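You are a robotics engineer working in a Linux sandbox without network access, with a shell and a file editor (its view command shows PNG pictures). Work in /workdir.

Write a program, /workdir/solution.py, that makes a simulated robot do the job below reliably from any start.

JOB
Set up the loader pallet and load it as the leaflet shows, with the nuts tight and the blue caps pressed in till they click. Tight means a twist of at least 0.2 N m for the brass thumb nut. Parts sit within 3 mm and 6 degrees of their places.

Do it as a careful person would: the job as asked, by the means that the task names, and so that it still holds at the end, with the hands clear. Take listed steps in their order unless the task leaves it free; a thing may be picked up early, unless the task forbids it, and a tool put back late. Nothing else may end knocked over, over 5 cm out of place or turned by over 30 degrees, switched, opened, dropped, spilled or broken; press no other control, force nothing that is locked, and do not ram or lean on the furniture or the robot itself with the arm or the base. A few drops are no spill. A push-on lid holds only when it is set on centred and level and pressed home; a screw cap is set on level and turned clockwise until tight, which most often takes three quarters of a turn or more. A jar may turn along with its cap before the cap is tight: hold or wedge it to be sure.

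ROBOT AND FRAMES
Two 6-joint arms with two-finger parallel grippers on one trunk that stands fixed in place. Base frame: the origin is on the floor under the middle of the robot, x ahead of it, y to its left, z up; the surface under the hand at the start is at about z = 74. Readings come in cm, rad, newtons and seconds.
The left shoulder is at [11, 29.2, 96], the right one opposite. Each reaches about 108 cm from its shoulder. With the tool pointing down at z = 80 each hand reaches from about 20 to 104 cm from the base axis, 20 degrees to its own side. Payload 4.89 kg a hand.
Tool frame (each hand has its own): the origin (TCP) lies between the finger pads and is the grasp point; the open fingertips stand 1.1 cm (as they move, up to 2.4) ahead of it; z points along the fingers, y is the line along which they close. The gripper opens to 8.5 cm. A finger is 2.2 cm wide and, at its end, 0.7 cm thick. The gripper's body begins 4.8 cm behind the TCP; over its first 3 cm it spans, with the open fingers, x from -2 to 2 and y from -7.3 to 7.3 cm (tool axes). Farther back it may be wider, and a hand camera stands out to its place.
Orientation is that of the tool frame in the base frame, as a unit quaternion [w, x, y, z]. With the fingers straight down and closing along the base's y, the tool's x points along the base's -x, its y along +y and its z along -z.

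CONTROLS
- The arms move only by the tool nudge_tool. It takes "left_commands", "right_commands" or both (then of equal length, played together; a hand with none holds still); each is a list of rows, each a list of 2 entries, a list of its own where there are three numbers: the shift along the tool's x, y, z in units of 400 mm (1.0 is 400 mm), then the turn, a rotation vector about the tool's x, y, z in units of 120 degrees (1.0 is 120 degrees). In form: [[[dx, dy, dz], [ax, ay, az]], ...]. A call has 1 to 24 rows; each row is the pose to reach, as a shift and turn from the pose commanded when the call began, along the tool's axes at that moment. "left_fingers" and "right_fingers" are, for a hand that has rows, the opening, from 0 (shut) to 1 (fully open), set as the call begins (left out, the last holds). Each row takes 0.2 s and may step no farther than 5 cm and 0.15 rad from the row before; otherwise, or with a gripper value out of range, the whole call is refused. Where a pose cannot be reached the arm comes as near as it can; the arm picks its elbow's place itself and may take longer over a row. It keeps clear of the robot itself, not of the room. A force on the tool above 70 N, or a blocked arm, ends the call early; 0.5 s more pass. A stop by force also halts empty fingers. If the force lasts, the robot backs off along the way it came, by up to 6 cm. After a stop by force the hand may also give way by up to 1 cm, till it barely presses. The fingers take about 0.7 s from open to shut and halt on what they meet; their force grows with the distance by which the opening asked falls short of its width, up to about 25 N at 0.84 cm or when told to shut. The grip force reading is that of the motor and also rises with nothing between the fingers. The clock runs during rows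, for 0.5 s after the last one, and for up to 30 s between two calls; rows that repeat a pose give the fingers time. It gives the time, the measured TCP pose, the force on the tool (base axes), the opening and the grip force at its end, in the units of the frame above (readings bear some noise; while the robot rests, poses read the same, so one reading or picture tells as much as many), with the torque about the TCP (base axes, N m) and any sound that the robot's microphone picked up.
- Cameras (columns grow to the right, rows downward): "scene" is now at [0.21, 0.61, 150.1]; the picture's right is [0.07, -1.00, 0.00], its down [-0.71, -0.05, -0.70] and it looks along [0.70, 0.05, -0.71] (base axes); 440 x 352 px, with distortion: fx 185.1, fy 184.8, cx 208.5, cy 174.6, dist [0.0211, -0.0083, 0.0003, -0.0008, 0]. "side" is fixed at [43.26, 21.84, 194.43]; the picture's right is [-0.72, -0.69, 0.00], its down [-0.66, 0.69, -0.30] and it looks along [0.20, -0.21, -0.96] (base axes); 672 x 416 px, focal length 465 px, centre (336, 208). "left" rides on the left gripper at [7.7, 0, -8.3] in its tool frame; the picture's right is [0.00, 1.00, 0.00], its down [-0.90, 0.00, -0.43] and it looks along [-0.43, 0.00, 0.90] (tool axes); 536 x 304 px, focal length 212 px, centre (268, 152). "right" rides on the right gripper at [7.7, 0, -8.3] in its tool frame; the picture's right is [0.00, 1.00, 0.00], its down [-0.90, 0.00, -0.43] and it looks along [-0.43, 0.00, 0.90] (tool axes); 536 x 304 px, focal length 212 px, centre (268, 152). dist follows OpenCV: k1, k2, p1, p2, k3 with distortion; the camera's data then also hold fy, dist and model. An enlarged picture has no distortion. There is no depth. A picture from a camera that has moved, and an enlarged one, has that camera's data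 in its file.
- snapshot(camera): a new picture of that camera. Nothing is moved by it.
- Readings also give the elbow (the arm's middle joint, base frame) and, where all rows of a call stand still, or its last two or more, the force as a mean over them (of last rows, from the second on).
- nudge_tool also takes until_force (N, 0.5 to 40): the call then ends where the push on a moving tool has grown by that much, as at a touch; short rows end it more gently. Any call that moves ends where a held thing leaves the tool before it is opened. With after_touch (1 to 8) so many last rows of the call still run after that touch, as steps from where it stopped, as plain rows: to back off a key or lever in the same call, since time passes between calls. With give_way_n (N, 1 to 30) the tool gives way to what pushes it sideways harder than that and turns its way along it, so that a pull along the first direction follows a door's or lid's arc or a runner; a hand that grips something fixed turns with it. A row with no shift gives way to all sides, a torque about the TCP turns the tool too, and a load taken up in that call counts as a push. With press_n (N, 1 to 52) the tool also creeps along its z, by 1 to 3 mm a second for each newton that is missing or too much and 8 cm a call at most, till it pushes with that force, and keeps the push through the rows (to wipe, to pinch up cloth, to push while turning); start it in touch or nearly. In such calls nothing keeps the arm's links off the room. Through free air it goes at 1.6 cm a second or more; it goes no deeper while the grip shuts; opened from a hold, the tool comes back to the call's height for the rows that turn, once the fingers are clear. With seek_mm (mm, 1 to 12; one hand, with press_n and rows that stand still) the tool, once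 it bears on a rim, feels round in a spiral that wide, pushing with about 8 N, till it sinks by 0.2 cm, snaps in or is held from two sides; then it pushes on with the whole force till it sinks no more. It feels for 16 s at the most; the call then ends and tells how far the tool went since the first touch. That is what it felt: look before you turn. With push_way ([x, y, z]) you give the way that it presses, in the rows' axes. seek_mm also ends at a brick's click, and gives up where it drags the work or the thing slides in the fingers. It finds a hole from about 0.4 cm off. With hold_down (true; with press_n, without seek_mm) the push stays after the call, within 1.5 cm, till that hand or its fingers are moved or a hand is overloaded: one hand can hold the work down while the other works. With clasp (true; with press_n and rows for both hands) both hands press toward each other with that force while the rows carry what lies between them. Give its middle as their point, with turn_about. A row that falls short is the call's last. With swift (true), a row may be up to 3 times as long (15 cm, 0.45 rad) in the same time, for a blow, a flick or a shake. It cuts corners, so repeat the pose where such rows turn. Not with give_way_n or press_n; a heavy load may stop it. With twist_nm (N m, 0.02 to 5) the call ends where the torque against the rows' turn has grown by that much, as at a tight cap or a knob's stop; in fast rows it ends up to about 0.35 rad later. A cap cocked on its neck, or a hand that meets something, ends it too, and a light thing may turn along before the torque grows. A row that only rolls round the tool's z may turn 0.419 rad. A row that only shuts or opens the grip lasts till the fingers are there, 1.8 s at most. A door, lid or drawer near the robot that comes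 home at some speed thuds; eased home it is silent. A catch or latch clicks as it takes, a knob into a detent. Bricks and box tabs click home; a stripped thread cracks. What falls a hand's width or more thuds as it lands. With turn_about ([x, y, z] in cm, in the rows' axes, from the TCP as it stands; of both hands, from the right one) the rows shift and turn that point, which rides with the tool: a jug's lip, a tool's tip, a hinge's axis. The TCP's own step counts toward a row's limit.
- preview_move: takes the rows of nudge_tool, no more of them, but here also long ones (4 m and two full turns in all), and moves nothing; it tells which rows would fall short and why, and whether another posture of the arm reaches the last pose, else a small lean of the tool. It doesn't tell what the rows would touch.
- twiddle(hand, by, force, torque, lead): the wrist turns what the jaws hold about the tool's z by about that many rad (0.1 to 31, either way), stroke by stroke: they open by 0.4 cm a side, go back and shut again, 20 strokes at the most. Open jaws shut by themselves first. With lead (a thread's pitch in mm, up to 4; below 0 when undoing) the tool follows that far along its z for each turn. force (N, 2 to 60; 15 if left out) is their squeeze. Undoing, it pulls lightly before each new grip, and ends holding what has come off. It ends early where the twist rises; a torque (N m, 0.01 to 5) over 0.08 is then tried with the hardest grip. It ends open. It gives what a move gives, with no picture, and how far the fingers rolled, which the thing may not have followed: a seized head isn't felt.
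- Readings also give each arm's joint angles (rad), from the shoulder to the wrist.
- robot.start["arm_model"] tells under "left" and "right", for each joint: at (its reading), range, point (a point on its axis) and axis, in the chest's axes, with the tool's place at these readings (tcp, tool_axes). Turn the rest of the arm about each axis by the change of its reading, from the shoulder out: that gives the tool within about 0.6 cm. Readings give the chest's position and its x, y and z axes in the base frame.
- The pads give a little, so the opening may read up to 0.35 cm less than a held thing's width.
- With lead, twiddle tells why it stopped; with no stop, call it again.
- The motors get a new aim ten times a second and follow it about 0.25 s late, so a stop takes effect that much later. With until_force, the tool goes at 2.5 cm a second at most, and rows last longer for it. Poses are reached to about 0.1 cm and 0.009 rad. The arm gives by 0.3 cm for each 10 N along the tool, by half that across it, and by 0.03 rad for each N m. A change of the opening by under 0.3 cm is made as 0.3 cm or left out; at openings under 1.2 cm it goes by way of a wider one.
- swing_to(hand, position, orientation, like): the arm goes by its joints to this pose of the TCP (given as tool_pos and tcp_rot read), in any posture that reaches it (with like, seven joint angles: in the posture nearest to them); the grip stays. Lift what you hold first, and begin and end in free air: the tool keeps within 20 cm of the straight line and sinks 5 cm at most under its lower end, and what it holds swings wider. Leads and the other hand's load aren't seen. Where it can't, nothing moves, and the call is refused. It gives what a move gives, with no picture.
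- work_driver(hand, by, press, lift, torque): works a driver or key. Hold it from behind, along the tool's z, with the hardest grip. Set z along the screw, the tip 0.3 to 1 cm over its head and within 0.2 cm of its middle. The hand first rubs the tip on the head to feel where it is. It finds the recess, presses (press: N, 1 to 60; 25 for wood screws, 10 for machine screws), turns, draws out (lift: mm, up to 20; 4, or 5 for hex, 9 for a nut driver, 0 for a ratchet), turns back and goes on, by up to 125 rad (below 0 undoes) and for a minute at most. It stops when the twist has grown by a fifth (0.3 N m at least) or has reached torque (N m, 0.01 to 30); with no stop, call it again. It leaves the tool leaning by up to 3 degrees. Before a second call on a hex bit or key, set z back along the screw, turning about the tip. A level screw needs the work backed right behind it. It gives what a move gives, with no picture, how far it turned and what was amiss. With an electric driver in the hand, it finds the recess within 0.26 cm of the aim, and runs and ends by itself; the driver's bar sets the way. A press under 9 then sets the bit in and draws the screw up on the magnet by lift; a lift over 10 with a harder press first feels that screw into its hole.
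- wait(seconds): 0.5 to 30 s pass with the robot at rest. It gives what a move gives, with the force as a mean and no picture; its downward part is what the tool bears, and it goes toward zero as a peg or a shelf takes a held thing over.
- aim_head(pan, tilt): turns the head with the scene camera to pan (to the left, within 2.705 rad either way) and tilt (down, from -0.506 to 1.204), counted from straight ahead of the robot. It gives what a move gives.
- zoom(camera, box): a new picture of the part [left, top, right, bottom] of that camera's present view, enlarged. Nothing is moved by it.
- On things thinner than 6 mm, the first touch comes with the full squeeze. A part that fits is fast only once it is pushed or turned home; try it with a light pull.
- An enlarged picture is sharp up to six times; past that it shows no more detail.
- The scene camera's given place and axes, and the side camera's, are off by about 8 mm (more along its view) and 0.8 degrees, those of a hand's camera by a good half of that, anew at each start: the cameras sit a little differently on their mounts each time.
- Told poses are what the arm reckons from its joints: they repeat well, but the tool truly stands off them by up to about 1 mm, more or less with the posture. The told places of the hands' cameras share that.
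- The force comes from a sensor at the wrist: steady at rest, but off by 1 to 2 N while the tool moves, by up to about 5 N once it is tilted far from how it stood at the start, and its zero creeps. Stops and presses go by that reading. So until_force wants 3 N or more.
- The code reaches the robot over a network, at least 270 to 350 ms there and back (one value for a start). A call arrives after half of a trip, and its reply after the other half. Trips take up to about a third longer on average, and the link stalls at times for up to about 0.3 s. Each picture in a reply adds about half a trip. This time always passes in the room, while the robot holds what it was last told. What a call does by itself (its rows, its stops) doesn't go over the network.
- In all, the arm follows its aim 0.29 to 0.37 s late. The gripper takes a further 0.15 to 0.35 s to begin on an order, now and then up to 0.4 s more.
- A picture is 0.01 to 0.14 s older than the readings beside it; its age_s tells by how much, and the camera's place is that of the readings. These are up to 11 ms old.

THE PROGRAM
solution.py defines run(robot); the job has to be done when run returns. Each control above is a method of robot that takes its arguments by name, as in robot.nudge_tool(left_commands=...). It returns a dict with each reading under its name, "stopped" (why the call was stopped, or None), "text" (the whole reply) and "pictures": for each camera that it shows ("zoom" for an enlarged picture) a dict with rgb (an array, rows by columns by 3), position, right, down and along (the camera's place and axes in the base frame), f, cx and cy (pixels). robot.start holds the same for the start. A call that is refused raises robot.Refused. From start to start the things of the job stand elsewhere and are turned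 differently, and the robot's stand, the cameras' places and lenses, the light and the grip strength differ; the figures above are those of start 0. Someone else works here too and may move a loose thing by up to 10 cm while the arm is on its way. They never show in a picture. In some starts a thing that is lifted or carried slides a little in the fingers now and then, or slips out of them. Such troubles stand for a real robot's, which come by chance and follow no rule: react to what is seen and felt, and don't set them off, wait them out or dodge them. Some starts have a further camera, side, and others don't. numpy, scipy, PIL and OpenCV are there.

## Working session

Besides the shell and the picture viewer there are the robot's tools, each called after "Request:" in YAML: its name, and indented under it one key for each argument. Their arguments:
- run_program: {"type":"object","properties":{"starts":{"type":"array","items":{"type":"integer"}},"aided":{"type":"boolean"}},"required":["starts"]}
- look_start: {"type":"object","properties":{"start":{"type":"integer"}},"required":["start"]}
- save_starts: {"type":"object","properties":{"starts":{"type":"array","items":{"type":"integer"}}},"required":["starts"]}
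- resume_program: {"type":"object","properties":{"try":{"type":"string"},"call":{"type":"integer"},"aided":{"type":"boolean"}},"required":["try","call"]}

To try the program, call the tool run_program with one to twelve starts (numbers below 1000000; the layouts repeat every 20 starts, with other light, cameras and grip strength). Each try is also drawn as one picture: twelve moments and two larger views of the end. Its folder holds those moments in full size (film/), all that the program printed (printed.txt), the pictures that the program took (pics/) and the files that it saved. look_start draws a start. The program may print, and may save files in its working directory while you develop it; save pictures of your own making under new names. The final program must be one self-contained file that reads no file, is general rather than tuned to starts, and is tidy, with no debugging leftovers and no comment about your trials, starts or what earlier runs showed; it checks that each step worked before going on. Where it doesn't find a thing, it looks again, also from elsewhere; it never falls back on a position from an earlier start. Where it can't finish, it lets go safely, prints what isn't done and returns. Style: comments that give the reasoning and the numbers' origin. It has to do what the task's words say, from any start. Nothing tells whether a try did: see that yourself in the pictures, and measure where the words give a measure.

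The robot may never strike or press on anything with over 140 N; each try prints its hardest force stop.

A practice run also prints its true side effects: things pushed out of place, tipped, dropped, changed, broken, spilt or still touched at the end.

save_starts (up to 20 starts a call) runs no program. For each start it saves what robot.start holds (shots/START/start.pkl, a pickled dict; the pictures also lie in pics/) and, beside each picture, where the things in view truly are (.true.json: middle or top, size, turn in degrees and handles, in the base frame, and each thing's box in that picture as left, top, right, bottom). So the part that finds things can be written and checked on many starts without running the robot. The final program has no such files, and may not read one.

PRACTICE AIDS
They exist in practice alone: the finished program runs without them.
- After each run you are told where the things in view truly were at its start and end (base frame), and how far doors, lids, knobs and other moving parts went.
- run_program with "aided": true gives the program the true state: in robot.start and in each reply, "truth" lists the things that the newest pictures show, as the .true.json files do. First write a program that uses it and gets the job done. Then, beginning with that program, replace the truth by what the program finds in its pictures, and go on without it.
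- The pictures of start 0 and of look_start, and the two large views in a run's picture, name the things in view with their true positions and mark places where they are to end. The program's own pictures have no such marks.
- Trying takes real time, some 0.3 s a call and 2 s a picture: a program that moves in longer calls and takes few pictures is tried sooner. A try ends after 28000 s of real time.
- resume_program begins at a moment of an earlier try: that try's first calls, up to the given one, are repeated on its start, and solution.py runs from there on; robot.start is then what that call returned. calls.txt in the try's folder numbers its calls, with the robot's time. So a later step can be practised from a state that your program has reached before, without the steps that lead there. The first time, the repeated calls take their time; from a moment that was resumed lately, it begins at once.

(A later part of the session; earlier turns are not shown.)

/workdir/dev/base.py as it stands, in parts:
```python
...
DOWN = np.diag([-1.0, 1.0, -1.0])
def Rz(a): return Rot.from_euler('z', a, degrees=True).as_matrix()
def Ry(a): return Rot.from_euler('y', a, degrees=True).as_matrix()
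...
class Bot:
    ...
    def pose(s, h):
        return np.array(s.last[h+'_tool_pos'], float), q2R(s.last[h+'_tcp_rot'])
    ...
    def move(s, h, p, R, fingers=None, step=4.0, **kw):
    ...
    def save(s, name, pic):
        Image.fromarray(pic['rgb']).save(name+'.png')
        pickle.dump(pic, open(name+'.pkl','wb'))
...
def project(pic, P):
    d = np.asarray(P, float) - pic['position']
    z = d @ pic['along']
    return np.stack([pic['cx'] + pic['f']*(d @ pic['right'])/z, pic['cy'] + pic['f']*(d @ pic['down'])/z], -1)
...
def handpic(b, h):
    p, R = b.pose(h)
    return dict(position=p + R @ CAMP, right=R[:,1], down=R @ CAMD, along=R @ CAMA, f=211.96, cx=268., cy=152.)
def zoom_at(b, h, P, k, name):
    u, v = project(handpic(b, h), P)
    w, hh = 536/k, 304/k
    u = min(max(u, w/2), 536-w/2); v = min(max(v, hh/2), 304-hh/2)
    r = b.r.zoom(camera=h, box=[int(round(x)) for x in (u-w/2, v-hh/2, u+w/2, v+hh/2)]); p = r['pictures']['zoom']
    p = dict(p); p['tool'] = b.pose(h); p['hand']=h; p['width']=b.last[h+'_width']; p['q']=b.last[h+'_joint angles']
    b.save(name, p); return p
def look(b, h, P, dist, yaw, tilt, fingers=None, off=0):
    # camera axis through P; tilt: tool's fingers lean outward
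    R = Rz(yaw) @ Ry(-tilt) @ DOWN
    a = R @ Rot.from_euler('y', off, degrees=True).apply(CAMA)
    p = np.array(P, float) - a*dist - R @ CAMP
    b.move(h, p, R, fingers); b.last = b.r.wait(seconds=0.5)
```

Request:
run_program:
  starts: [3]

```text
start 3: the program ran to its end; ended at 105 s after 62 calls; force stops 0; side effects: none; picture: runs/004_start3/film.png
truly, at the start (base frame, cm): plate spacer middle [68.0, 17.9, 74.8], turned -39.0 degrees; plate spacer middle [55.1, 36.4, 74.8], turned -172.0 degrees; plate spacer middle [78.8, 42.0, 74.8], turned -46.0 degrees; plate spacer middle [76.4, 35.7, 74.8], turned -23.0 degrees; pocket plate middle [45.6, 11.6, 76.5], turned 80.0 degrees; pocket plate middle [47.7, -22.0, 76.5], turned -95.0 degrees; cast blank middle [47.5, 40.7, 77.7], turned 104.0 degrees; finished hub middle [75.8, -30.2, 77.6], turned -147.0 degrees; cast blank middle [70.4, 27.0, 77.7], turned -98.0 degrees; finished hub middle [78.4, -51.2, 77.6], turned 78.0 degrees; cast blank middle [59.4, 48.9, 77.7], turned -103.0 degrees; finished hub middle [52.3, -48.2, 77.6], turned -2.0 degrees; yellow lot marker middle [62.9, -46.7, 76.9], turned 180.0 degrees; brass thumb nut middle [73.8, 16.8, 74.8], turned 4.0 degrees; brass thumb nut middle [59.2, 29.3, 74.8], turned -104.0 degrees; brass thumb nut middle [59.5, 19.4, 74.8], turned 174.0 degrees
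truly, at the end (base frame, cm): plate spacer middle [68.0, 17.9, 74.8], turned -39.0 degrees; plate spacer middle [55.1, 36.4, 74.8], turned -172.0 degrees; plate spacer middle [78.8, 42.0, 74.8], turned -46.0 degrees; plate spacer middle [76.4, 35.7, 74.8], turned -23.0 degrees; pocket plate middle [45.6, 11.6, 76.5], turned 80.0 degrees; pocket plate middle [47.7, -22.0, 76.5], turned -95.0 degrees; cast blank middle [47.5, 40.7, 77.7], turned 104.0 degrees; finished hub middle [75.8, -30.2, 77.6], turned -147.0 degrees; cast blank middle [70.4, 27.0, 77.7], turned -98.0 degrees; finished hub middle [78.4, -51.2, 77.6], turned 78.0 degrees; cast blank middle [59.4, 48.9, 77.7], turned -103.0 degrees; finished hub middle [52.3, -48.2, 77.6], turned -2.0 degrees; yellow lot marker middle [62.9, -46.7, 76.9], turned 180.0 degrees; brass thumb nut middle [73.8, 16.8, 74.8], turned 4.0 degrees; brass thumb nut middle [59.2, 29.3, 74.8], turned -104.0 degrees; brass thumb nut middle [59.5, 19.4, 74.8], turned 174.0 degrees
move right [ 45 -45 108] -> [44.99, -45.01, 107.95] None [0.5, -0.5, -0.4] 8.52 []
move left [66.22 -5.   96.22] -> [66.24, -4.96, 96.24] None [0.4, 0.6, -1.8] 8.52 []
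move left [73.3  27.   88.72] -> [73.13, 27.09, 88.71] None [0.1, 0.8, -2.0] 8.52 []
move left [64.7  36.18 86.06] -> [64.64, 36.13, 86.18] None [0.0, 0.7, -0.4] 8.52 []
move left [64.68 36.11 94.15] -> [64.65, 36.12, 94.05] None [-1.1, -0.1, -0.1] 8.52 []
move left [71.3  18.   85.92] -> [71.24, 17.93, 85.98] None [0.2, 0.5, -1.6] 8.52 []
move left [62.7  27.18 83.26] -> [62.79, 27.27, 83.26] None [-0.1, 0.7, -0.6] 8.52 []
move left [62.79 27.23 91.26] -> [62.79, 27.21, 91.3] None [-0.6, 0.4, -0.6] 8.52 []
move left [63.3  19.   85.92] -> [63.25, 19.0, 85.84] None [0.1, 0.5, -2.2] 8.52 []
move left [54.7  28.18 83.26] -> [54.67, 28.08, 83.34] None [-0.1, -0.2, -0.3] 8.52 []
move left [54.67 28.07 91.32] -> [54.64, 28.06, 91.31] None [-0.7, 0.3, -0.7] 8.52 []
move left [48.9  11.6  87.22] -> [48.84, 11.69, 87.15] None [0.4, 0.9, -2.1] 8.52 []
move left [40.3  20.78 84.56] -> [40.27, 20.73, 84.5] None [-0.7, -0.3, -0.4] 8.52 []
move left [40.31 20.76 92.52] -> [40.27, 20.78, 92.5] None [-0.4, 0.8, -1.0] 8.52 []
move left [ 50  40 108] -> [49.92, 39.93, 108.1] None [0.5, 0.1, -0.6] 8.52 []
move right [ 55.3  -48.    88.72] -> [55.29, -48.07, 88.83] None [-0.6, 0.0, 0.0] 8.52 []
move right [ 40.33 -52.25  86.89] -> [40.77, -52.1, 86.85] None [1.5, 0.8, 0.0] 8.52 []
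move right [ 40.77 -52.11  94.85] -> [40.75, -52.09, 94.8] None [2.0, 0.2, -0.8] 8.52 []
move right [ 66.3  -47.    88.22] -> [66.23, -46.94, 88.23] None [-0.3, -0.5, 0.3] 8.52 []
move right [ 51.33 -51.25  86.39] -> [51.39, -51.24, 86.43] None [0.2, 0.6, -0.5] 8.52 []
move right [ 51.39 -51.23  94.41] -> [51.36, -51.28, 94.41] None [1.5, 0.3, -1.0] 8.52 []
move right [ 71.3  -31.    86.22] -> [71.12, -30.88, 86.18] None [0.0, 0.1, 0.5] 8.52 []
move right [ 56.33 -35.25  84.39] -> [56.28, -35.24, 84.39] None [1.9, 0.5, -0.2] 8.52 []
move right [ 56.31 -35.24  92.38] -> [56.28, -35.27, 92.41] None [1.3, 0.7, -0.9] 8.52 []
move right [ 65.3  -22.    87.22] -> [65.38, -21.97, 87.33] None [-0.2, 0.1, 0.1] 8.52 []
move right [ 50.33 -26.25  85.39] -> [50.29, -26.25, 85.47] None [1.4, 0.7, -0.3] 8.52 []
move right [ 50.31 -26.24  93.44] -> [50.3, -26.25, 93.46] None [1.7, 0.7, -0.5] 8.52 []
```

```bash
cd /workdir; cat > dev/mont.py <<'EOF'
import sys
from PIL import Image, ImageDraw
import os
out=sys.argv[1]; cols=int(sys.argv[2]); fs=sys.argv[3:]
rot = os.environ.get('ROT','1')=='1'; sc=float(os.environ.get('SC','1'))
ims=[Image.open(f).convert('RGB') for f in fs]
ims=[i.rotate(180) if rot else i for i in ims]
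if sc!=1: ims=[i.resize((int(i.width*sc),int(i.height*sc)),Image.LANCZOS) for i in ims]
W=max(i.width for i in ims);H=max(i.height for i in ims)
m=Image.new('RGB',(W*cols,H*((len(ims)+cols-1)//cols)))
for k,i in enumerate(ims):
    m.paste(i,((k%cols)*W,(k//cols)*H)); ImageDraw.Draw(m).text(((k%cols)*W+4,(k//cols)*H+3),os.path.basename(fs[k])[:-4],fill=(255,0,255))
m.save(out)
EOF
cd runs/004_start3; python3 ../../dev/mont.py /tmp/a.png 3 pal1.png pal2.png *_top.png *_side.png
```

```text
(no output)
```

View /tmp/a.png

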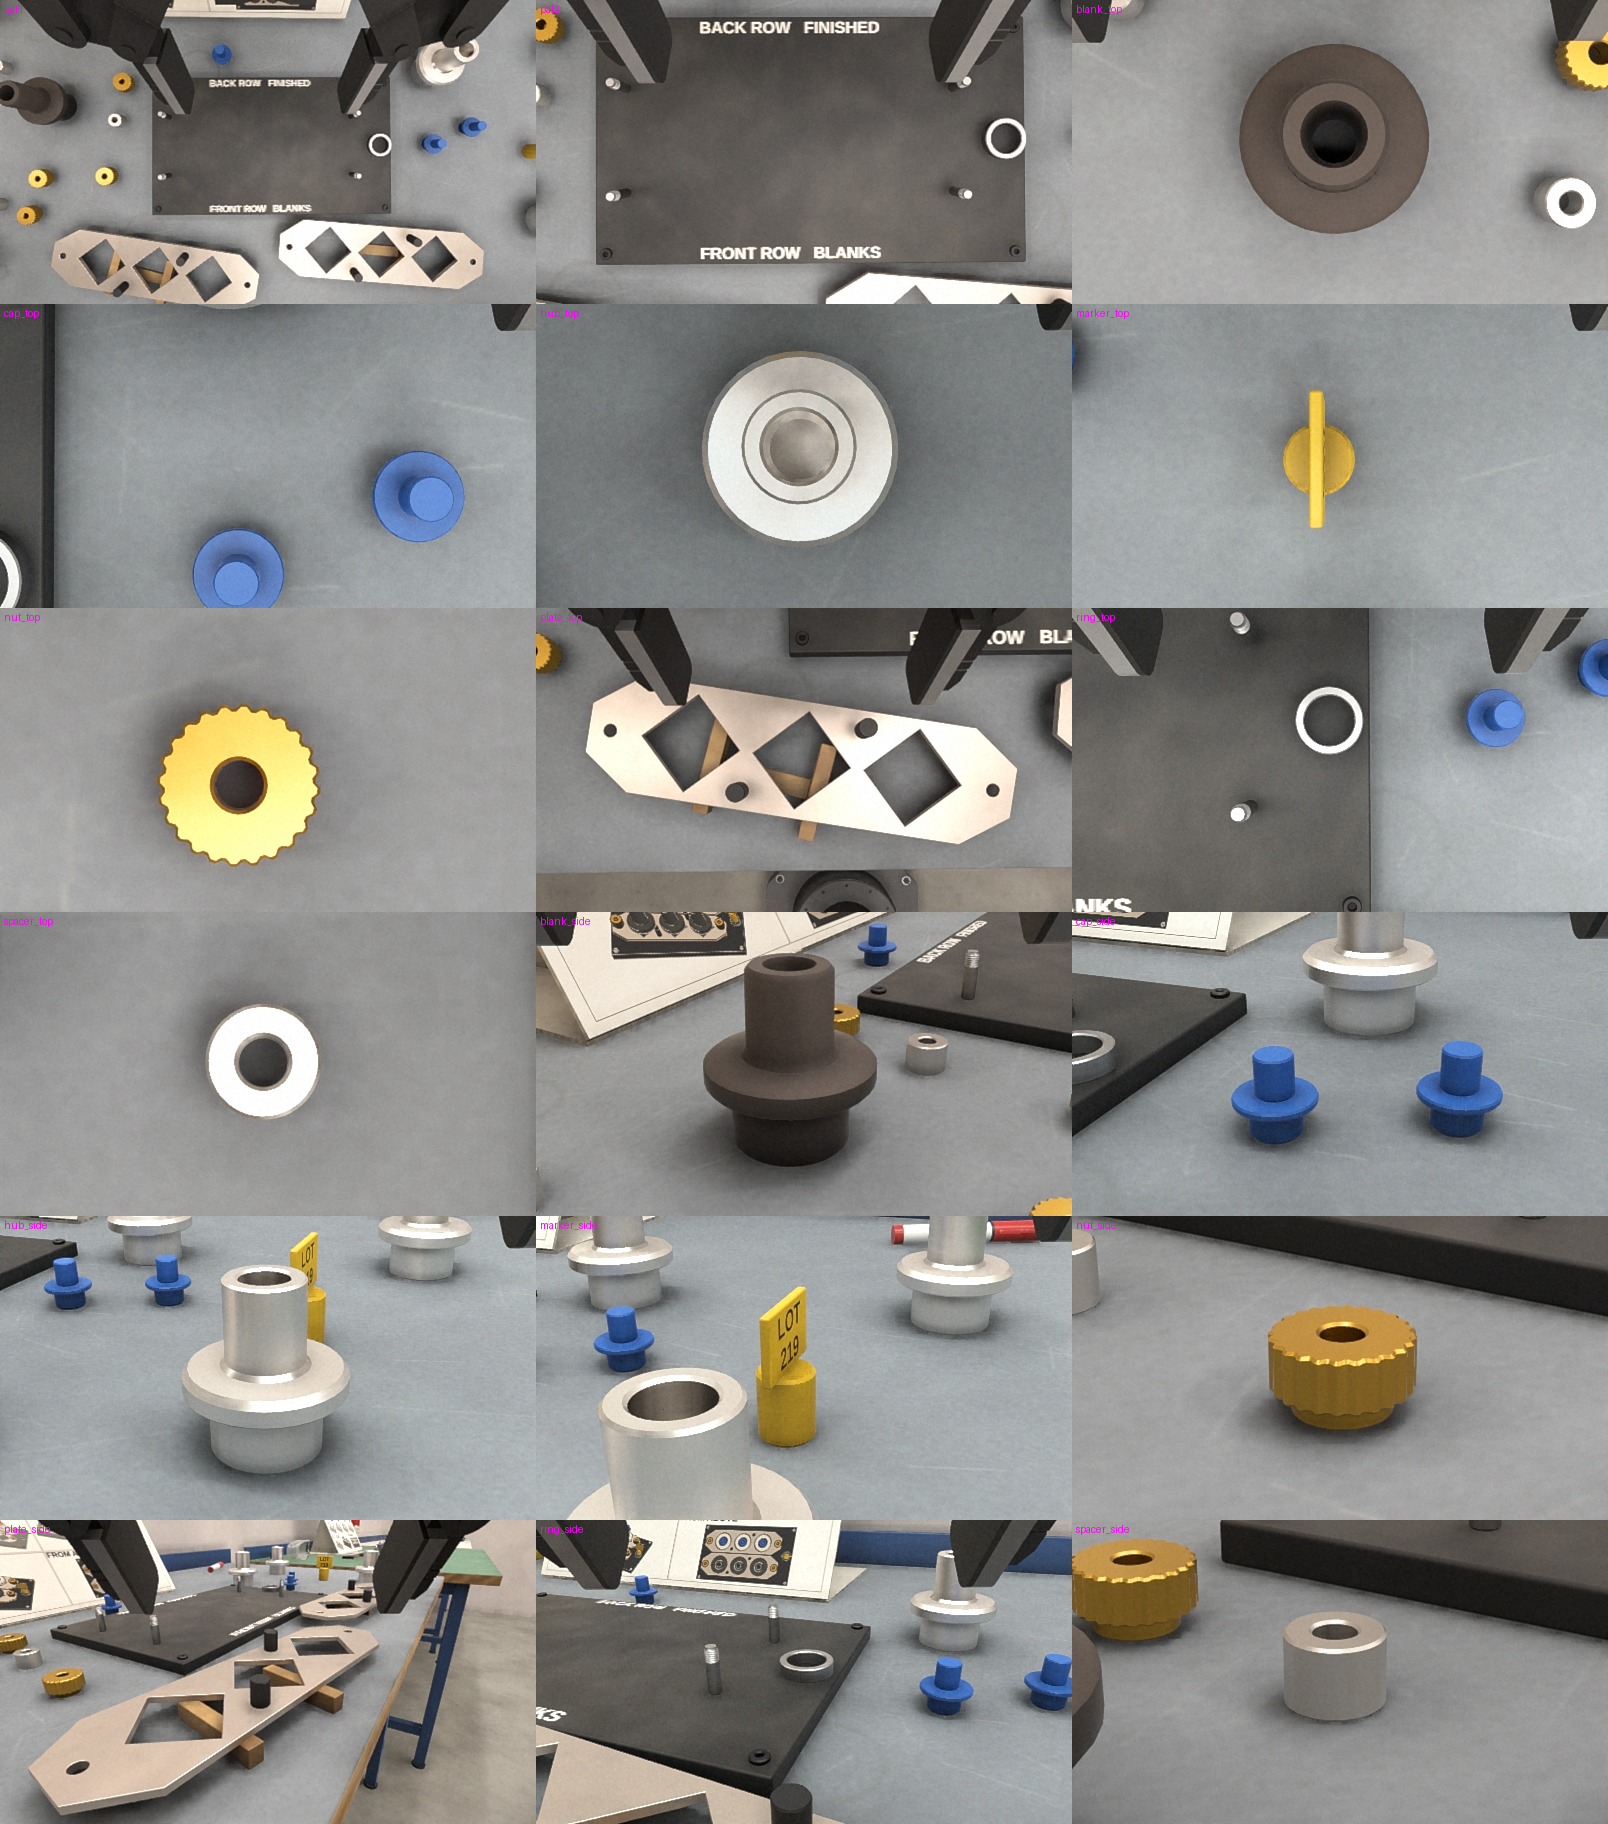

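```bash
cd /workdir; cat dev/base.py > solution.py; cat >> solution.py <<'EOF'

def run(robot):
    b = Bot(robot)
    # gripper shape: right gripper seen by the left camera
    b.move('right', [50, -12, 100], Rz(90) @ DOWN)
    P = [50, -12, 106]
    look(b, 'left', P, 35, -90, 62)
    for f in (1.0, 0.55, 0.3, 0.0):
        b.last = robot.nudge_tool(right_commands=[[[0,0,0],[0,0,0]]]*5, right_fingers=f)
        print(f, b.last['right_width'], b.last['right_grasp_force'])
        p = zoom_at(b, 'left', P, 1.7, f'gy{int(f*100)}')
        p['other'] = b.pose('right'); p['ow']=b.last['right_width']; b.save(f'gy{int(f*100)}', p)
    b.move('right', [50, -12, 100], DOWN, 0.4)
    b.last = robot.wait(seconds=0.5)
    p = zoom_at(b, 'left', P, 1.7, 'gx'); p['other'] = b.pose('right'); b.save('gx', p)
    p = zoom_at(b, 'left', P, 1, 'gx1'); p['other'] = b.pose('right'); b.save('gx1', p)
    b.move('left', [50, 40, 108], DOWN)
    b.move('right', [45, -45, 108], DOWN, 1.0)
    feats = dict(fl=[59.2,9.5,78], bl=[67.5,9.5,78], fr=[59.2,-16.5,78], br=[67.5,-16.5,78], ring=[63.5,-19.5,76])
    for h in ('left', 'right'):
        k=0
        for yaw, tilt, pos in [(0,0,[58,-5,95]), (80,0,[58,-5,95]), (-80,0,[58,-5,95]), (150 if h=='right' else -150,0,[58,-5,95]), (0,-25,[68,-4,92]), (0, 25, [48,-4,90]), (0,0,[52,5,88]), (0,0,[58,-14,88])]:
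            b.move(h, pos, Rz(yaw) @ Ry(-tilt) @ DOWN); b.last = robot.wait(seconds=0.5)
            zoom_at(b, h, [63,-5,75], 1, f'c_{h}{k}_all')
            for n, P in feats.items():
                u, v = project(handpic(b,h), P)
                if 15 < u < 521 and 10 < v < 294 and not (v > 190 and (u < 190 or u > 346)):
                    zoom_at(b, h, P, 4, f'c_{h}{k}_{n}')
            k+=1
        if h=='left': b.move('left', [50, 40, 108], DOWN)
    h='right'
    for d in ([0.05,0,0],[0.05,0,0],[0.05,0,0],[-0.05,0,0],[-0.05,0,0],[0,0.03,0],[0,0.03,0],[0,-0.1,0],[0,0,0.05],[0,0,0.05],[0,0,-0.1],[1,0,0],[-1,0,0],[0,1,0],[0,-1,0]):
        r = robot.nudge_tool(right_commands=[[[x/40 for x in d],[0,0,0]]])
        r2 = robot.wait(seconds=0.5)
        print(d, r['right_tool_pos'], r2['right_tool_pos'], r2['right_tcp_rot'], r2['right_force'], r2['t'])
EOF
```

```text
(no output)
```

Request:
run_program:
  starts: [3]

```text
start 3: the program ran to its end; ended at 199 s after 156 calls; force stops 0; side effects: none; picture: runs/005_start3/film.png
truly, at the start (base frame, cm): plate spacer middle [68.0, 17.9, 74.8], turned -39.0 degrees; plate spacer middle [55.1, 36.4, 74.8], turned -172.0 degrees; plate spacer middle [78.8, 42.0, 74.8], turned -46.0 degrees; plate spacer middle [76.4, 35.7, 74.8], turned -23.0 degrees; pocket plate middle [45.6, 11.6, 76.5], turned 80.0 degrees; pocket plate middle [47.7, -22.0, 76.5], turned -95.0 degrees; cast blank middle [47.5, 40.7, 77.7], turned 104.0 degrees; finished hub middle [75.8, -30.2, 77.6], turned -147.0 degrees; cast blank middle [70.4, 27.0, 77.7], turned -98.0 degrees; finished hub middle [78.4, -51.2, 77.6], turned 78.0 degrees; cast blank middle [59.4, 48.9, 77.7], turned -103.0 degrees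; finished hub middle [52.3, -48.2, 77.6], turned -2.0 degrees; yellow lot marker middle [62.9, -46.7, 76.9], turned 180.0 degrees; brass thumb nut middle [73.8, 16.8, 74.8], turned 4.0 degrees; brass thumb nut middle [59.2, 29.3, 74.8], turned -104.0 degrees; brass thumb nut middle [59.5, 19.4, 74.8], turned 174.0 degrees
truly, at the end (base frame, cm): plate spacer middle [68.0, 17.9, 74.8], turned -39.0 degrees; plate spacer middle [55.1, 36.4, 74.8], turned -172.0 degrees; plate spacer middle [78.8, 42.0, 74.8], turned -46.0 degrees; plate spacer middle [76.4, 35.7, 74.8], turned -23.0 degrees; pocket plate middle [45.6, 11.6, 76.5], turned 80.0 degrees; pocket plate middle [47.7, -22.0, 76.5], turned -95.0 degrees; cast blank middle [47.5, 40.7, 77.7], turned 104.0 degrees; finished hub middle [75.8, -30.2, 77.6], turned -147.0 degrees; cast blank middle [70.4, 27.0, 77.7], turned -98.0 degrees; finished hub middle [78.4, -51.2, 77.6], turned 78.0 degrees; cast blank middle [59.4, 48.9, 77.7], turned -103.0 degrees; finished hub middle [52.3, -48.2, 77.6], turned -2.0 degrees; yellow lot marker middle [62.9, -46.7, 76.9], turned 180.0 degrees; brass thumb nut middle [73.8, 16.8, 74.8], turned 4.0 degrees; brass thumb nut middle [59.2, 29.3, 74.8], turned -104.0 degrees; brass thumb nut middle [59.5, 19.4, 74.8], turned 174.0 degrees
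] None [0.0, 0.9, 0.1] 8.52 []
move left [52  5 88] -> [51.89, 5.02, 87.99] None [1.5, 0.4, -0.8] 8.52 []
move left [ 58 -14  88] -> [58.09, -14.08, 87.92] None [0.1, 0.4, -0.8] 8.52 []
move left [ 50  40 108] -> [49.81, 39.93, 108.06] None [0.3, 1.2, -0.7] 8.52 []
move right [58 -5 95] -> [57.9, -5.02, 95.08] None [0.0, 0.2, 0.2] 8.52 []
move right [58 -5 95] -> [57.96, -4.92, 95.06] None [0.6, -0.5, 0.1] 8.52 []
move right [58 -5 95] -> [58.02, -5.03, 94.98] None [0.4, 0.0, 0.0] 8.52 []
move right [58 -5 95] -> [58.03, -5.11, 95.01] None [0.9, 0.1, 0.1] 8.52 []
move right [68 -4 92] -> [68.02, -4.05, 91.93] None [-0.2, -0.5, 1.3] 8.52 []
move right [48 -4 90] -> [47.96, -4.04, 90.14] None [1.5, 0.6, -0.9] 8.52 []
move right [52  5 88] -> [52.02, 4.98, 87.97] None [1.0, 0.1, -0.9] 8.52 []
move right [ 58 -14  88] -> [58.02, -13.96, 87.94] None [0.2, 0.2, 0.3] 8.52 []
[0.05, 0, 0] [57.93, -13.92, 87.93] [57.92, -13.92, 87.93] [-0.001, -0.001, 1.0, 0.0] [0.2, 0.2, 0.3] 164.3
[0.05, 0, 0] [57.92, -13.92, 87.93] [57.92, -13.92, 87.93] [-0.001, -0.001, 1.0, 0.0] [0.2, 0.2, -0.1] 166.7
[0.05, 0, 0] [57.83, -13.91, 87.95] [57.82, -13.91, 87.95] [-0.001, -0.001, 1.0, 0.0] [-0.1, -0.2, 0.0] 169.1
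[-0.05, 0, 0] [57.93, -13.91, 87.91] [57.93, -13.9, 87.91] [-0.001, -0.001, 1.0, 0.0] [0.1, -0.2, -0.2] 171.6
[-0.05, 0, 0] [57.93, -13.9, 87.91] [57.93, -13.9, 87.91] [-0.001, -0.001, 1.0, 0.0] [0.1, 0.0, 0.1] 174.0
[0, 0.03, 0] [57.93, -13.9, 87.91] [57.94, -13.9, 87.91] [-0.001, -0.001, 1.0, 0.0] [0.1, 0.1, 0.0] 176.4
[0, 0.03, 0] [57.94, -13.9, 87.91] [57.93, -13.9, 87.91] [-0.001, -0.001, 1.0, 0.0] [0.1, 0.2, 0.1] 178.8
[0, -0.1, 0] [57.92, -14.01, 87.94] [57.92, -14.01, 87.94] [-0.001, -0.001, 1.0, 0.0] [0.6, 0.1, -0.3] 181.4
[0, 0, 0.05] [57.92, -14.01, 87.94] [57.92, -14.01, 87.94] [-0.001, -0.001, 1.0, 0.0] [0.7, -0.4, -0.2] 183.8
[0, 0, 0.05] [57.93, -14.01, 87.84] [57.93, -14.01, 87.84] [-0.001, -0.001, 1.0, 0.0] [0.4, -0.1, 0.2] 186.2
[0, 0, -0.1] [57.91, -13.99, 87.94] [57.91, -13.99, 87.94] [-0.001, -0.001, 1.0, 0.0] [0.4, -0.3, 0.2] 188.7
[1, 0, 0] [56.95, -13.98, 87.93] [56.95, -13.97, 87.92] [-0.001, -0.001, 1.0, 0.0] [0.9, -0.6, -0.2] 191.1
[-1, 0, 0] [57.93, -14.01, 87.94] [57.92, -14.02, 87.95] [0.0, -0.001, 1.0, 0.0] [0.6, -0.3, -0.9] 193.5
[0, 1, 0] [57.91, -12.95, 87.94] [57.93, -12.97, 87.95] [-0.001, -0.001, 1.0, 0.0] [0.5, -0.8, 0.3] 196.0
[0, -1, 0] [57.98, -13.97, 87.96] [57.97, -13.96, 87.95] [-0.001, -0.001, 1.0, 0.0] [0.1, -0.8, -0.4] 198.4
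```

```bash
cd /workdir; cd runs/005_start3; head -12 printed.txt; python3 ../../dev/mont.py /tmp/a.png 3 g*.png; ls c_*.png | wc -l
```

```text
move right [ 50 -12 100] -> [50.02, -12.01, 99.97] None [0.3, 0.2, -0.3] 8.52 []
move left [ 50.    12.02 110.46] -> [50.0, 12.04, 110.46] None [-0.9, 0.3, -1.5] 8.52 []
1.0 8.52 0.1
0.55 4.72 0.1
0.3 2.52 0.0
0.0 0.0 31.3
move right [ 50 -12 100] -> [50.02, -12.01, 99.99] None [0.0, 0.2, 0.2] 3.4 []
move left [ 50  40 108] -> [49.99, 40.02, 108.04] None [0.2, -0.4, -0.7] 8.52 []
move right [ 45 -45 108] -> [44.96, -45.0, 107.99] None [0.3, -0.4, 0.8] 8.52 []
move left [58 -5 95] -> [58.15, -4.97, 95.06] None [0.9, 0.5, -1.2] 8.52 []
move left [58 -5 95] -> [58.04, -5.15, 95.05] None [1.2, 1.0, -0.6] 8.52 []
move left [58 -5 95] -> [57.93, -4.98, 94.95] None [0.9, 0.2, -0.1] 8.52 []
76
```

View /tmp/a.png

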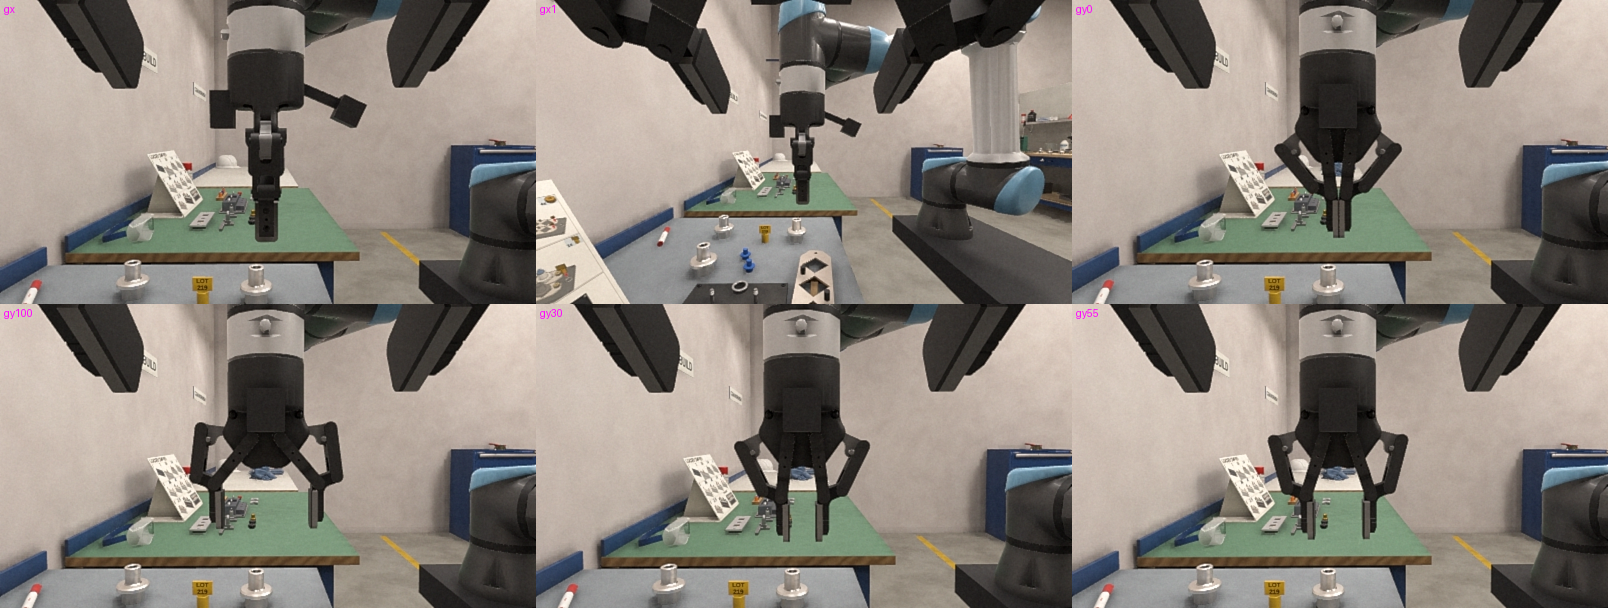

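```bash
cd /workdir; cat > dev/rect.py <<'EOF'
import sys; sys.path.insert(0,'/workdir/dev')
from base import *
def rect(pic, O, ex, ey, xr, yr, s, grid=1.0, gamma=1.0, lab=2):
    xs=np.arange(xr[0],xr[1],1/s); ys=np.arange(yr[0],yr[1],1/s)
    X,Y=np.meshgrid(xs,ys)
    P=np.array(O)+X[...,None]*np.array(ex)+Y[...,None]*np.array(ey)
    uv=(project(pic,P)-0.5).astype(np.float32)
    im=cv2.remap(pic['rgb'],uv[...,0],uv[...,1],cv2.INTER_CUBIC)
    im=(255*(im/255.)**gamma).astype(np.uint8)
    ov=im.copy()
    for g in np.arange(np.ceil(xr[0]/grid)*grid,xr[1],grid):
        c=int(round((g-xr[0])*s)); cv2.line(ov,(c,0),(c,im.shape[0]),(255,0,0) if abs(g)<1e-6 else (0,255,0),1)
    for g in np.arange(np.ceil(yr[0]/grid)*grid,yr[1],grid):
        c=int(round((g-yr[0])*s)); cv2.line(ov,(0,c),(im.shape[1],c),(255,0,0) if abs(g)<1e-6 else (0,255,0),1)
    im=cv2.addWeighted(im,0.7,ov,0.3,0)
    for g in np.arange(np.ceil(yr[0]/grid/lab)*grid*lab,yr[1],grid*lab):
        cv2.putText(im,'%g'%g,(0,int((g-yr[0])*s)+4),0,0.35,(255,255,0))
    for g in np.arange(np.ceil(xr[0]/grid/lab)*grid*lab,xr[1],grid*lab):
        cv2.putText(im,'%g'%g,(int((g-xr[0])*s)-4,10),0,0.35,(255,255,0))
    return im
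EOF
python3 - <<'EOF'
import sys; sys.path.insert(0,'/workdir/dev')
from rect import *
import glob
D='runs/005_start3/'
out=[]
for n in ['gy100','gy55','gy30','gx']:
    p=pickle.load(open(D+n+'.pkl','rb')); o,R=p['other']
    out.append(rect(p,o,R[:,0] if n=='gx' else R[:,1],R[:,2],(-8,8) if n!='gx' else (-7,12),(-21,4),24,gamma=0.6))
Image.fromarray(np.hstack(out)).save('/tmp/a.png')
A=[]
for f in glob.glob(D+'c_*.pkl'):
    p=pickle.load(open(f,'rb')); o,R=p['tool']
    A.append(np.r_[R.T@(p['position']-o), R.T@p['along'], R.T@p['right'], p['f']])
A=np.array(A); print(A.mean(0).round(4), A.std(0).round(4)); print(sorted(set(A[:,-1])))
EOF
```

```text
[ 7.693900e+00 -3.310000e-02 -8.281700e+00 -4.306000e-01  5.000000e-04
  9.025000e-01  8.000000e-04  1.000000e+00 -2.000000e-04  7.140263e+02] [3.230000e-02 3.780000e-02 1.950000e-02 8.000000e-04 7.000000e-04
 4.000000e-04 9.000000e-04 0.000000e+00 7.000000e-04 2.592453e+02]
[np.float64(212.0), np.float64(847.9)]
```

View /tmp/a.png

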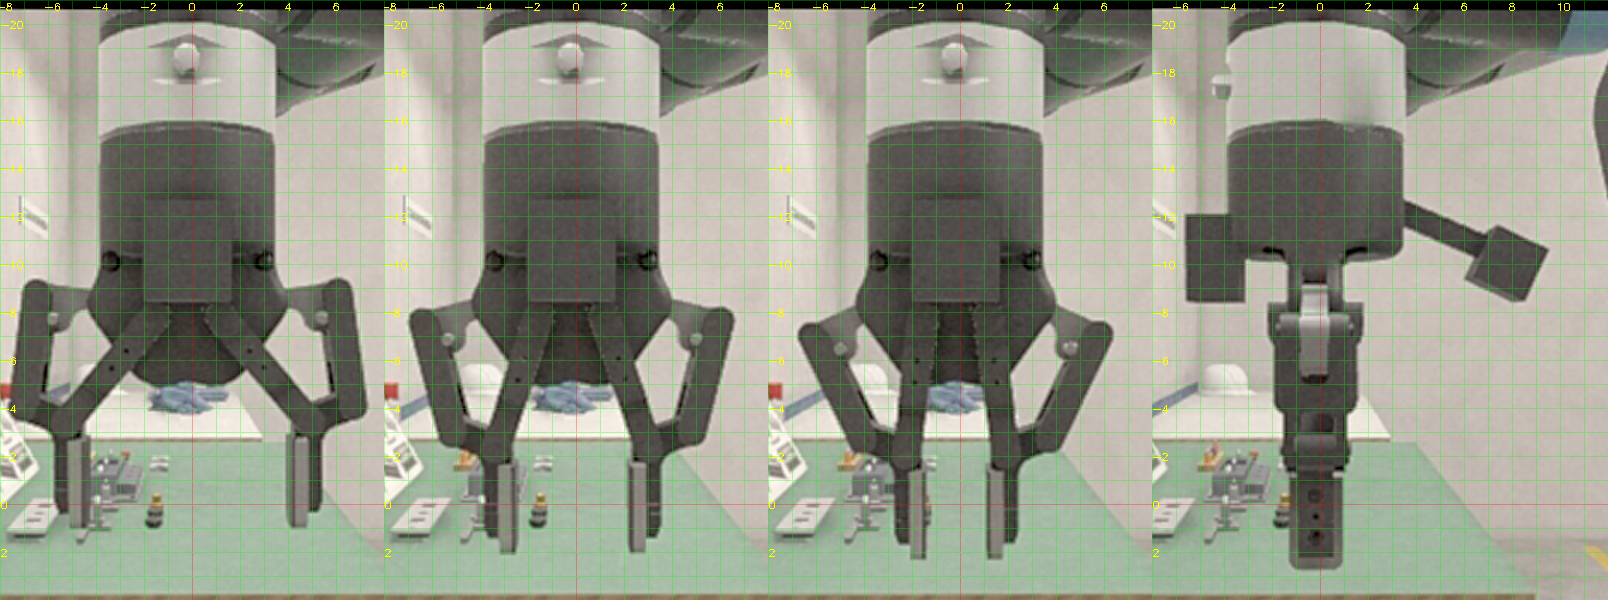

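```bash
cd /workdir; python3 - <<'EOF'
import sys; sys.path.insert(0,'/workdir/dev')
from rect import *
import glob
np.set_printoptions(suppress=True, linewidth=200)
D='runs/005_start3/'
for f in sorted(glob.glob(D+'c_*.pkl'),key=lambda f:__import__('os').path.getmtime(f))[:200]:
    p=pickle.load(open(f,'rb')); o,R=p['tool']
    if 'all' in f or 'ring' in f: print(f[-18:], o, p['position'], (R.T@(p['position']-o)).round(3), (R.T@p['along']).round(4), p['along'])
EOF
```

```text
t3/c_left0_all.pkl [58.13 -4.88 95.06] [ 50.4   -4.93 103.32] [ 7.697 -0.065 -8.291] [-0.4299  0.001   0.9028] [ 0.4335  0.0001 -0.9011]
3/c_left0_ring.pkl [58.13 -4.88 95.06] [ 50.4   -4.93 103.32] [ 7.697 -0.065 -8.291] [-0.4299  0.001   0.9028] [ 0.4335  0.0001 -0.9011]
t3/c_left1_all.pkl [58.04 -5.15 95.05] [ 56.66 -12.75 103.35] [ 7.735  0.03  -8.29 ] [-0.43   -0.0005  0.9028] [ 0.0762  0.422  -0.9034]
t3/c_left2_all.pkl [57.93 -4.99 94.95] [ 56.62   2.52 103.26] [ 7.638 -0.001 -8.296] [-0.4307 -0.0006  0.9024] [ 0.0713 -0.4231 -0.9032]
3/c_left2_ring.pkl [57.93 -4.99 94.95] [ 56.62   2.52 103.27] [ 7.638 -0.002 -8.306] [-0.4307 -0.0006  0.9024] [ 0.0713 -0.4231 -0.9032]
t3/c_left3_all.pkl [58.02 -5.   94.98] [ 64.64  -1.25 103.26] [ 7.629  0.024 -8.261] [-0.4315  0.0005  0.9021] [-0.3729 -0.2126 -0.9032]
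3/c_left3_ring.pkl [58.02 -5.   94.98] [ 64.64  -1.25 103.26] [ 7.629  0.024 -8.261] [-0.4315  0.0005  0.9021] [-0.3729 -0.2126 -0.9032]
t3/c_left4_all.pkl [68.03 -3.95 92.03] [ 64.55  -3.98 102.8 ] [ 7.699 -0.081 -8.296] [-0.4321  0.0016  0.9018] [ 0.0112 -0.0028 -0.9999]
3/c_left4_ring.pkl [68.03 -3.95 92.03] [ 64.55  -3.98 102.8 ] [ 7.699 -0.081 -8.296] [-0.4321  0.0016  0.9018] [ 0.0112 -0.0028 -0.9999]
t3/c_left5_all.pkl [48.01 -4.08 90.02] [37.53 -4.19 94.31] [ 7.691 -0.078 -8.312] [-0.4288  0.0013  0.9034] [ 0.77    0.0041 -0.6381]
3/c_left5_ring.pkl [48.01 -4.08 90.02] [37.53 -4.19 94.31] [ 7.691 -0.078 -8.312] [-0.4289  0.0013  0.9033] [ 0.77    0.0041 -0.638 ]
t3/c_left6_all.pkl [51.91  5.03 87.99] [44.23  4.97 96.3 ] [ 7.68 -0.06 -8.31] [-0.4304 -0.0005  0.9027] [ 0.4304 -0.0005 -0.9027]
t3/c_left7_all.pkl [ 58.08 -14.    87.96] [ 50.36 -14.05  96.25] [ 7.72  -0.067 -8.29 ] [-0.4303  0.0013  0.9027] [ 0.4303 -0.0005 -0.9027]
3/c_left7_ring.pkl [ 58.08 -14.    87.96] [ 50.36 -14.05  96.25] [ 7.72  -0.067 -8.29 ] [-0.4303  0.0013  0.9027] [ 0.4303 -0.0005 -0.9027]
3/c_right0_all.pkl [57.9  -5.02 95.07] [ 50.18  -5.11 103.31] [ 7.72  -0.028 -8.24 ] [-0.4312 -0.0004  0.9023] [ 0.4312  0.003  -0.9023]
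/c_right0_ring.pkl [57.9  -5.02 95.07] [ 50.18  -5.12 103.31] [ 7.721 -0.038 -8.24 ] [-0.4312 -0.0004  0.9023] [ 0.4312  0.003  -0.9023]
3/c_right1_all.pkl [57.96 -4.89 94.97] [ 56.58 -12.53 103.24] [ 7.753 -0.029 -8.28 ] [-0.4309  0.0015  0.9024] [ 0.0763  0.4253 -0.9018]
3/c_right2_all.pkl [58.03 -5.03 94.98] [ 56.63   2.52 103.24] [ 7.668 -0.007 -8.27 ] [-0.4313 -0.      0.9023] [ 0.0778 -0.4254 -0.9017]
/c_right2_ring.pkl [58.03 -5.03 94.98] [ 56.63   2.52 103.24] [ 7.668 -0.007 -8.27 ] [-0.4313 -0.      0.9023] [ 0.0778 -0.4254 -0.9017]
3/c_right3_all.pkl [58.03 -5.12 95.  ] [ 64.78  -1.63 103.34] [ 7.659  0.035 -8.285] [-0.4297 -0.0001  0.903 ] [-0.3759 -0.1942 -0.9061]
/c_right3_ring.pkl [58.03 -5.12 95.  ] [ 64.78  -1.63 103.34] [ 7.659  0.035 -8.285] [-0.4297 -0.0001  0.903 ] [-0.3759 -0.1942 -0.9061]
3/c_right4_all.pkl [68.04 -4.03 91.97] [ 64.57  -4.01 102.73] [ 7.686 -0.042 -8.291] [-0.43    0.0008  0.9029] [ 0.0089 -0.004  -1.    ]
/c_right4_ring.pkl [68.04 -4.03 91.97] [ 64.57  -4.01 102.73] [ 7.686 -0.042 -8.291] [-0.4299  0.0008  0.9029] [ 0.0088 -0.004  -1.    ]
3/c_right5_all.pkl [47.97 -4.03 90.14] [37.49 -4.1  94.42] [ 7.715 -0.044 -8.284] [-0.4309  0.0007  0.9024] [ 0.7699  0.0039 -0.6381]
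/c_right5_ring.pkl [47.97 -4.03 90.14] [37.49 -4.1  94.42] [ 7.715 -0.044 -8.284] [-0.4309  0.0007  0.9024] [ 0.7699  0.0039 -0.6381]
3/c_right6_all.pkl [52.02  4.96 87.97] [44.33  4.92 96.22] [ 7.69  -0.073 -8.25 ] [-0.4306  0.001   0.9026] [ 0.4306 -0.0026 -0.9026]
3/c_right7_all.pkl [ 58.01 -13.91  87.92] [ 50.33 -13.97  96.2 ] [ 7.697 -0.045 -8.265] [-0.4315  0.0004  0.9021] [ 0.4297  0.0013 -0.903 ]
/c_right7_ring.pkl [ 58.01 -13.91  87.92] [ 50.33 -13.97  96.2 ] [ 7.697 -0.045 -8.265] [-0.4315  0.0004  0.9021] [ 0.4297  0.0013 -0.903 ]
```

```bash
cd /workdir/runs/005_start3; python3 ../../dev/mont.py /tmp/a.png 3 c_left0_fr.png c_left4_fr.png c_left5_fr.png c_left0_ring.png c_left4_ring.png c_left5_ring.png c_right6_fl.png c_right7_fr.png c_right7_ring.png
```

```text
(no output)
```

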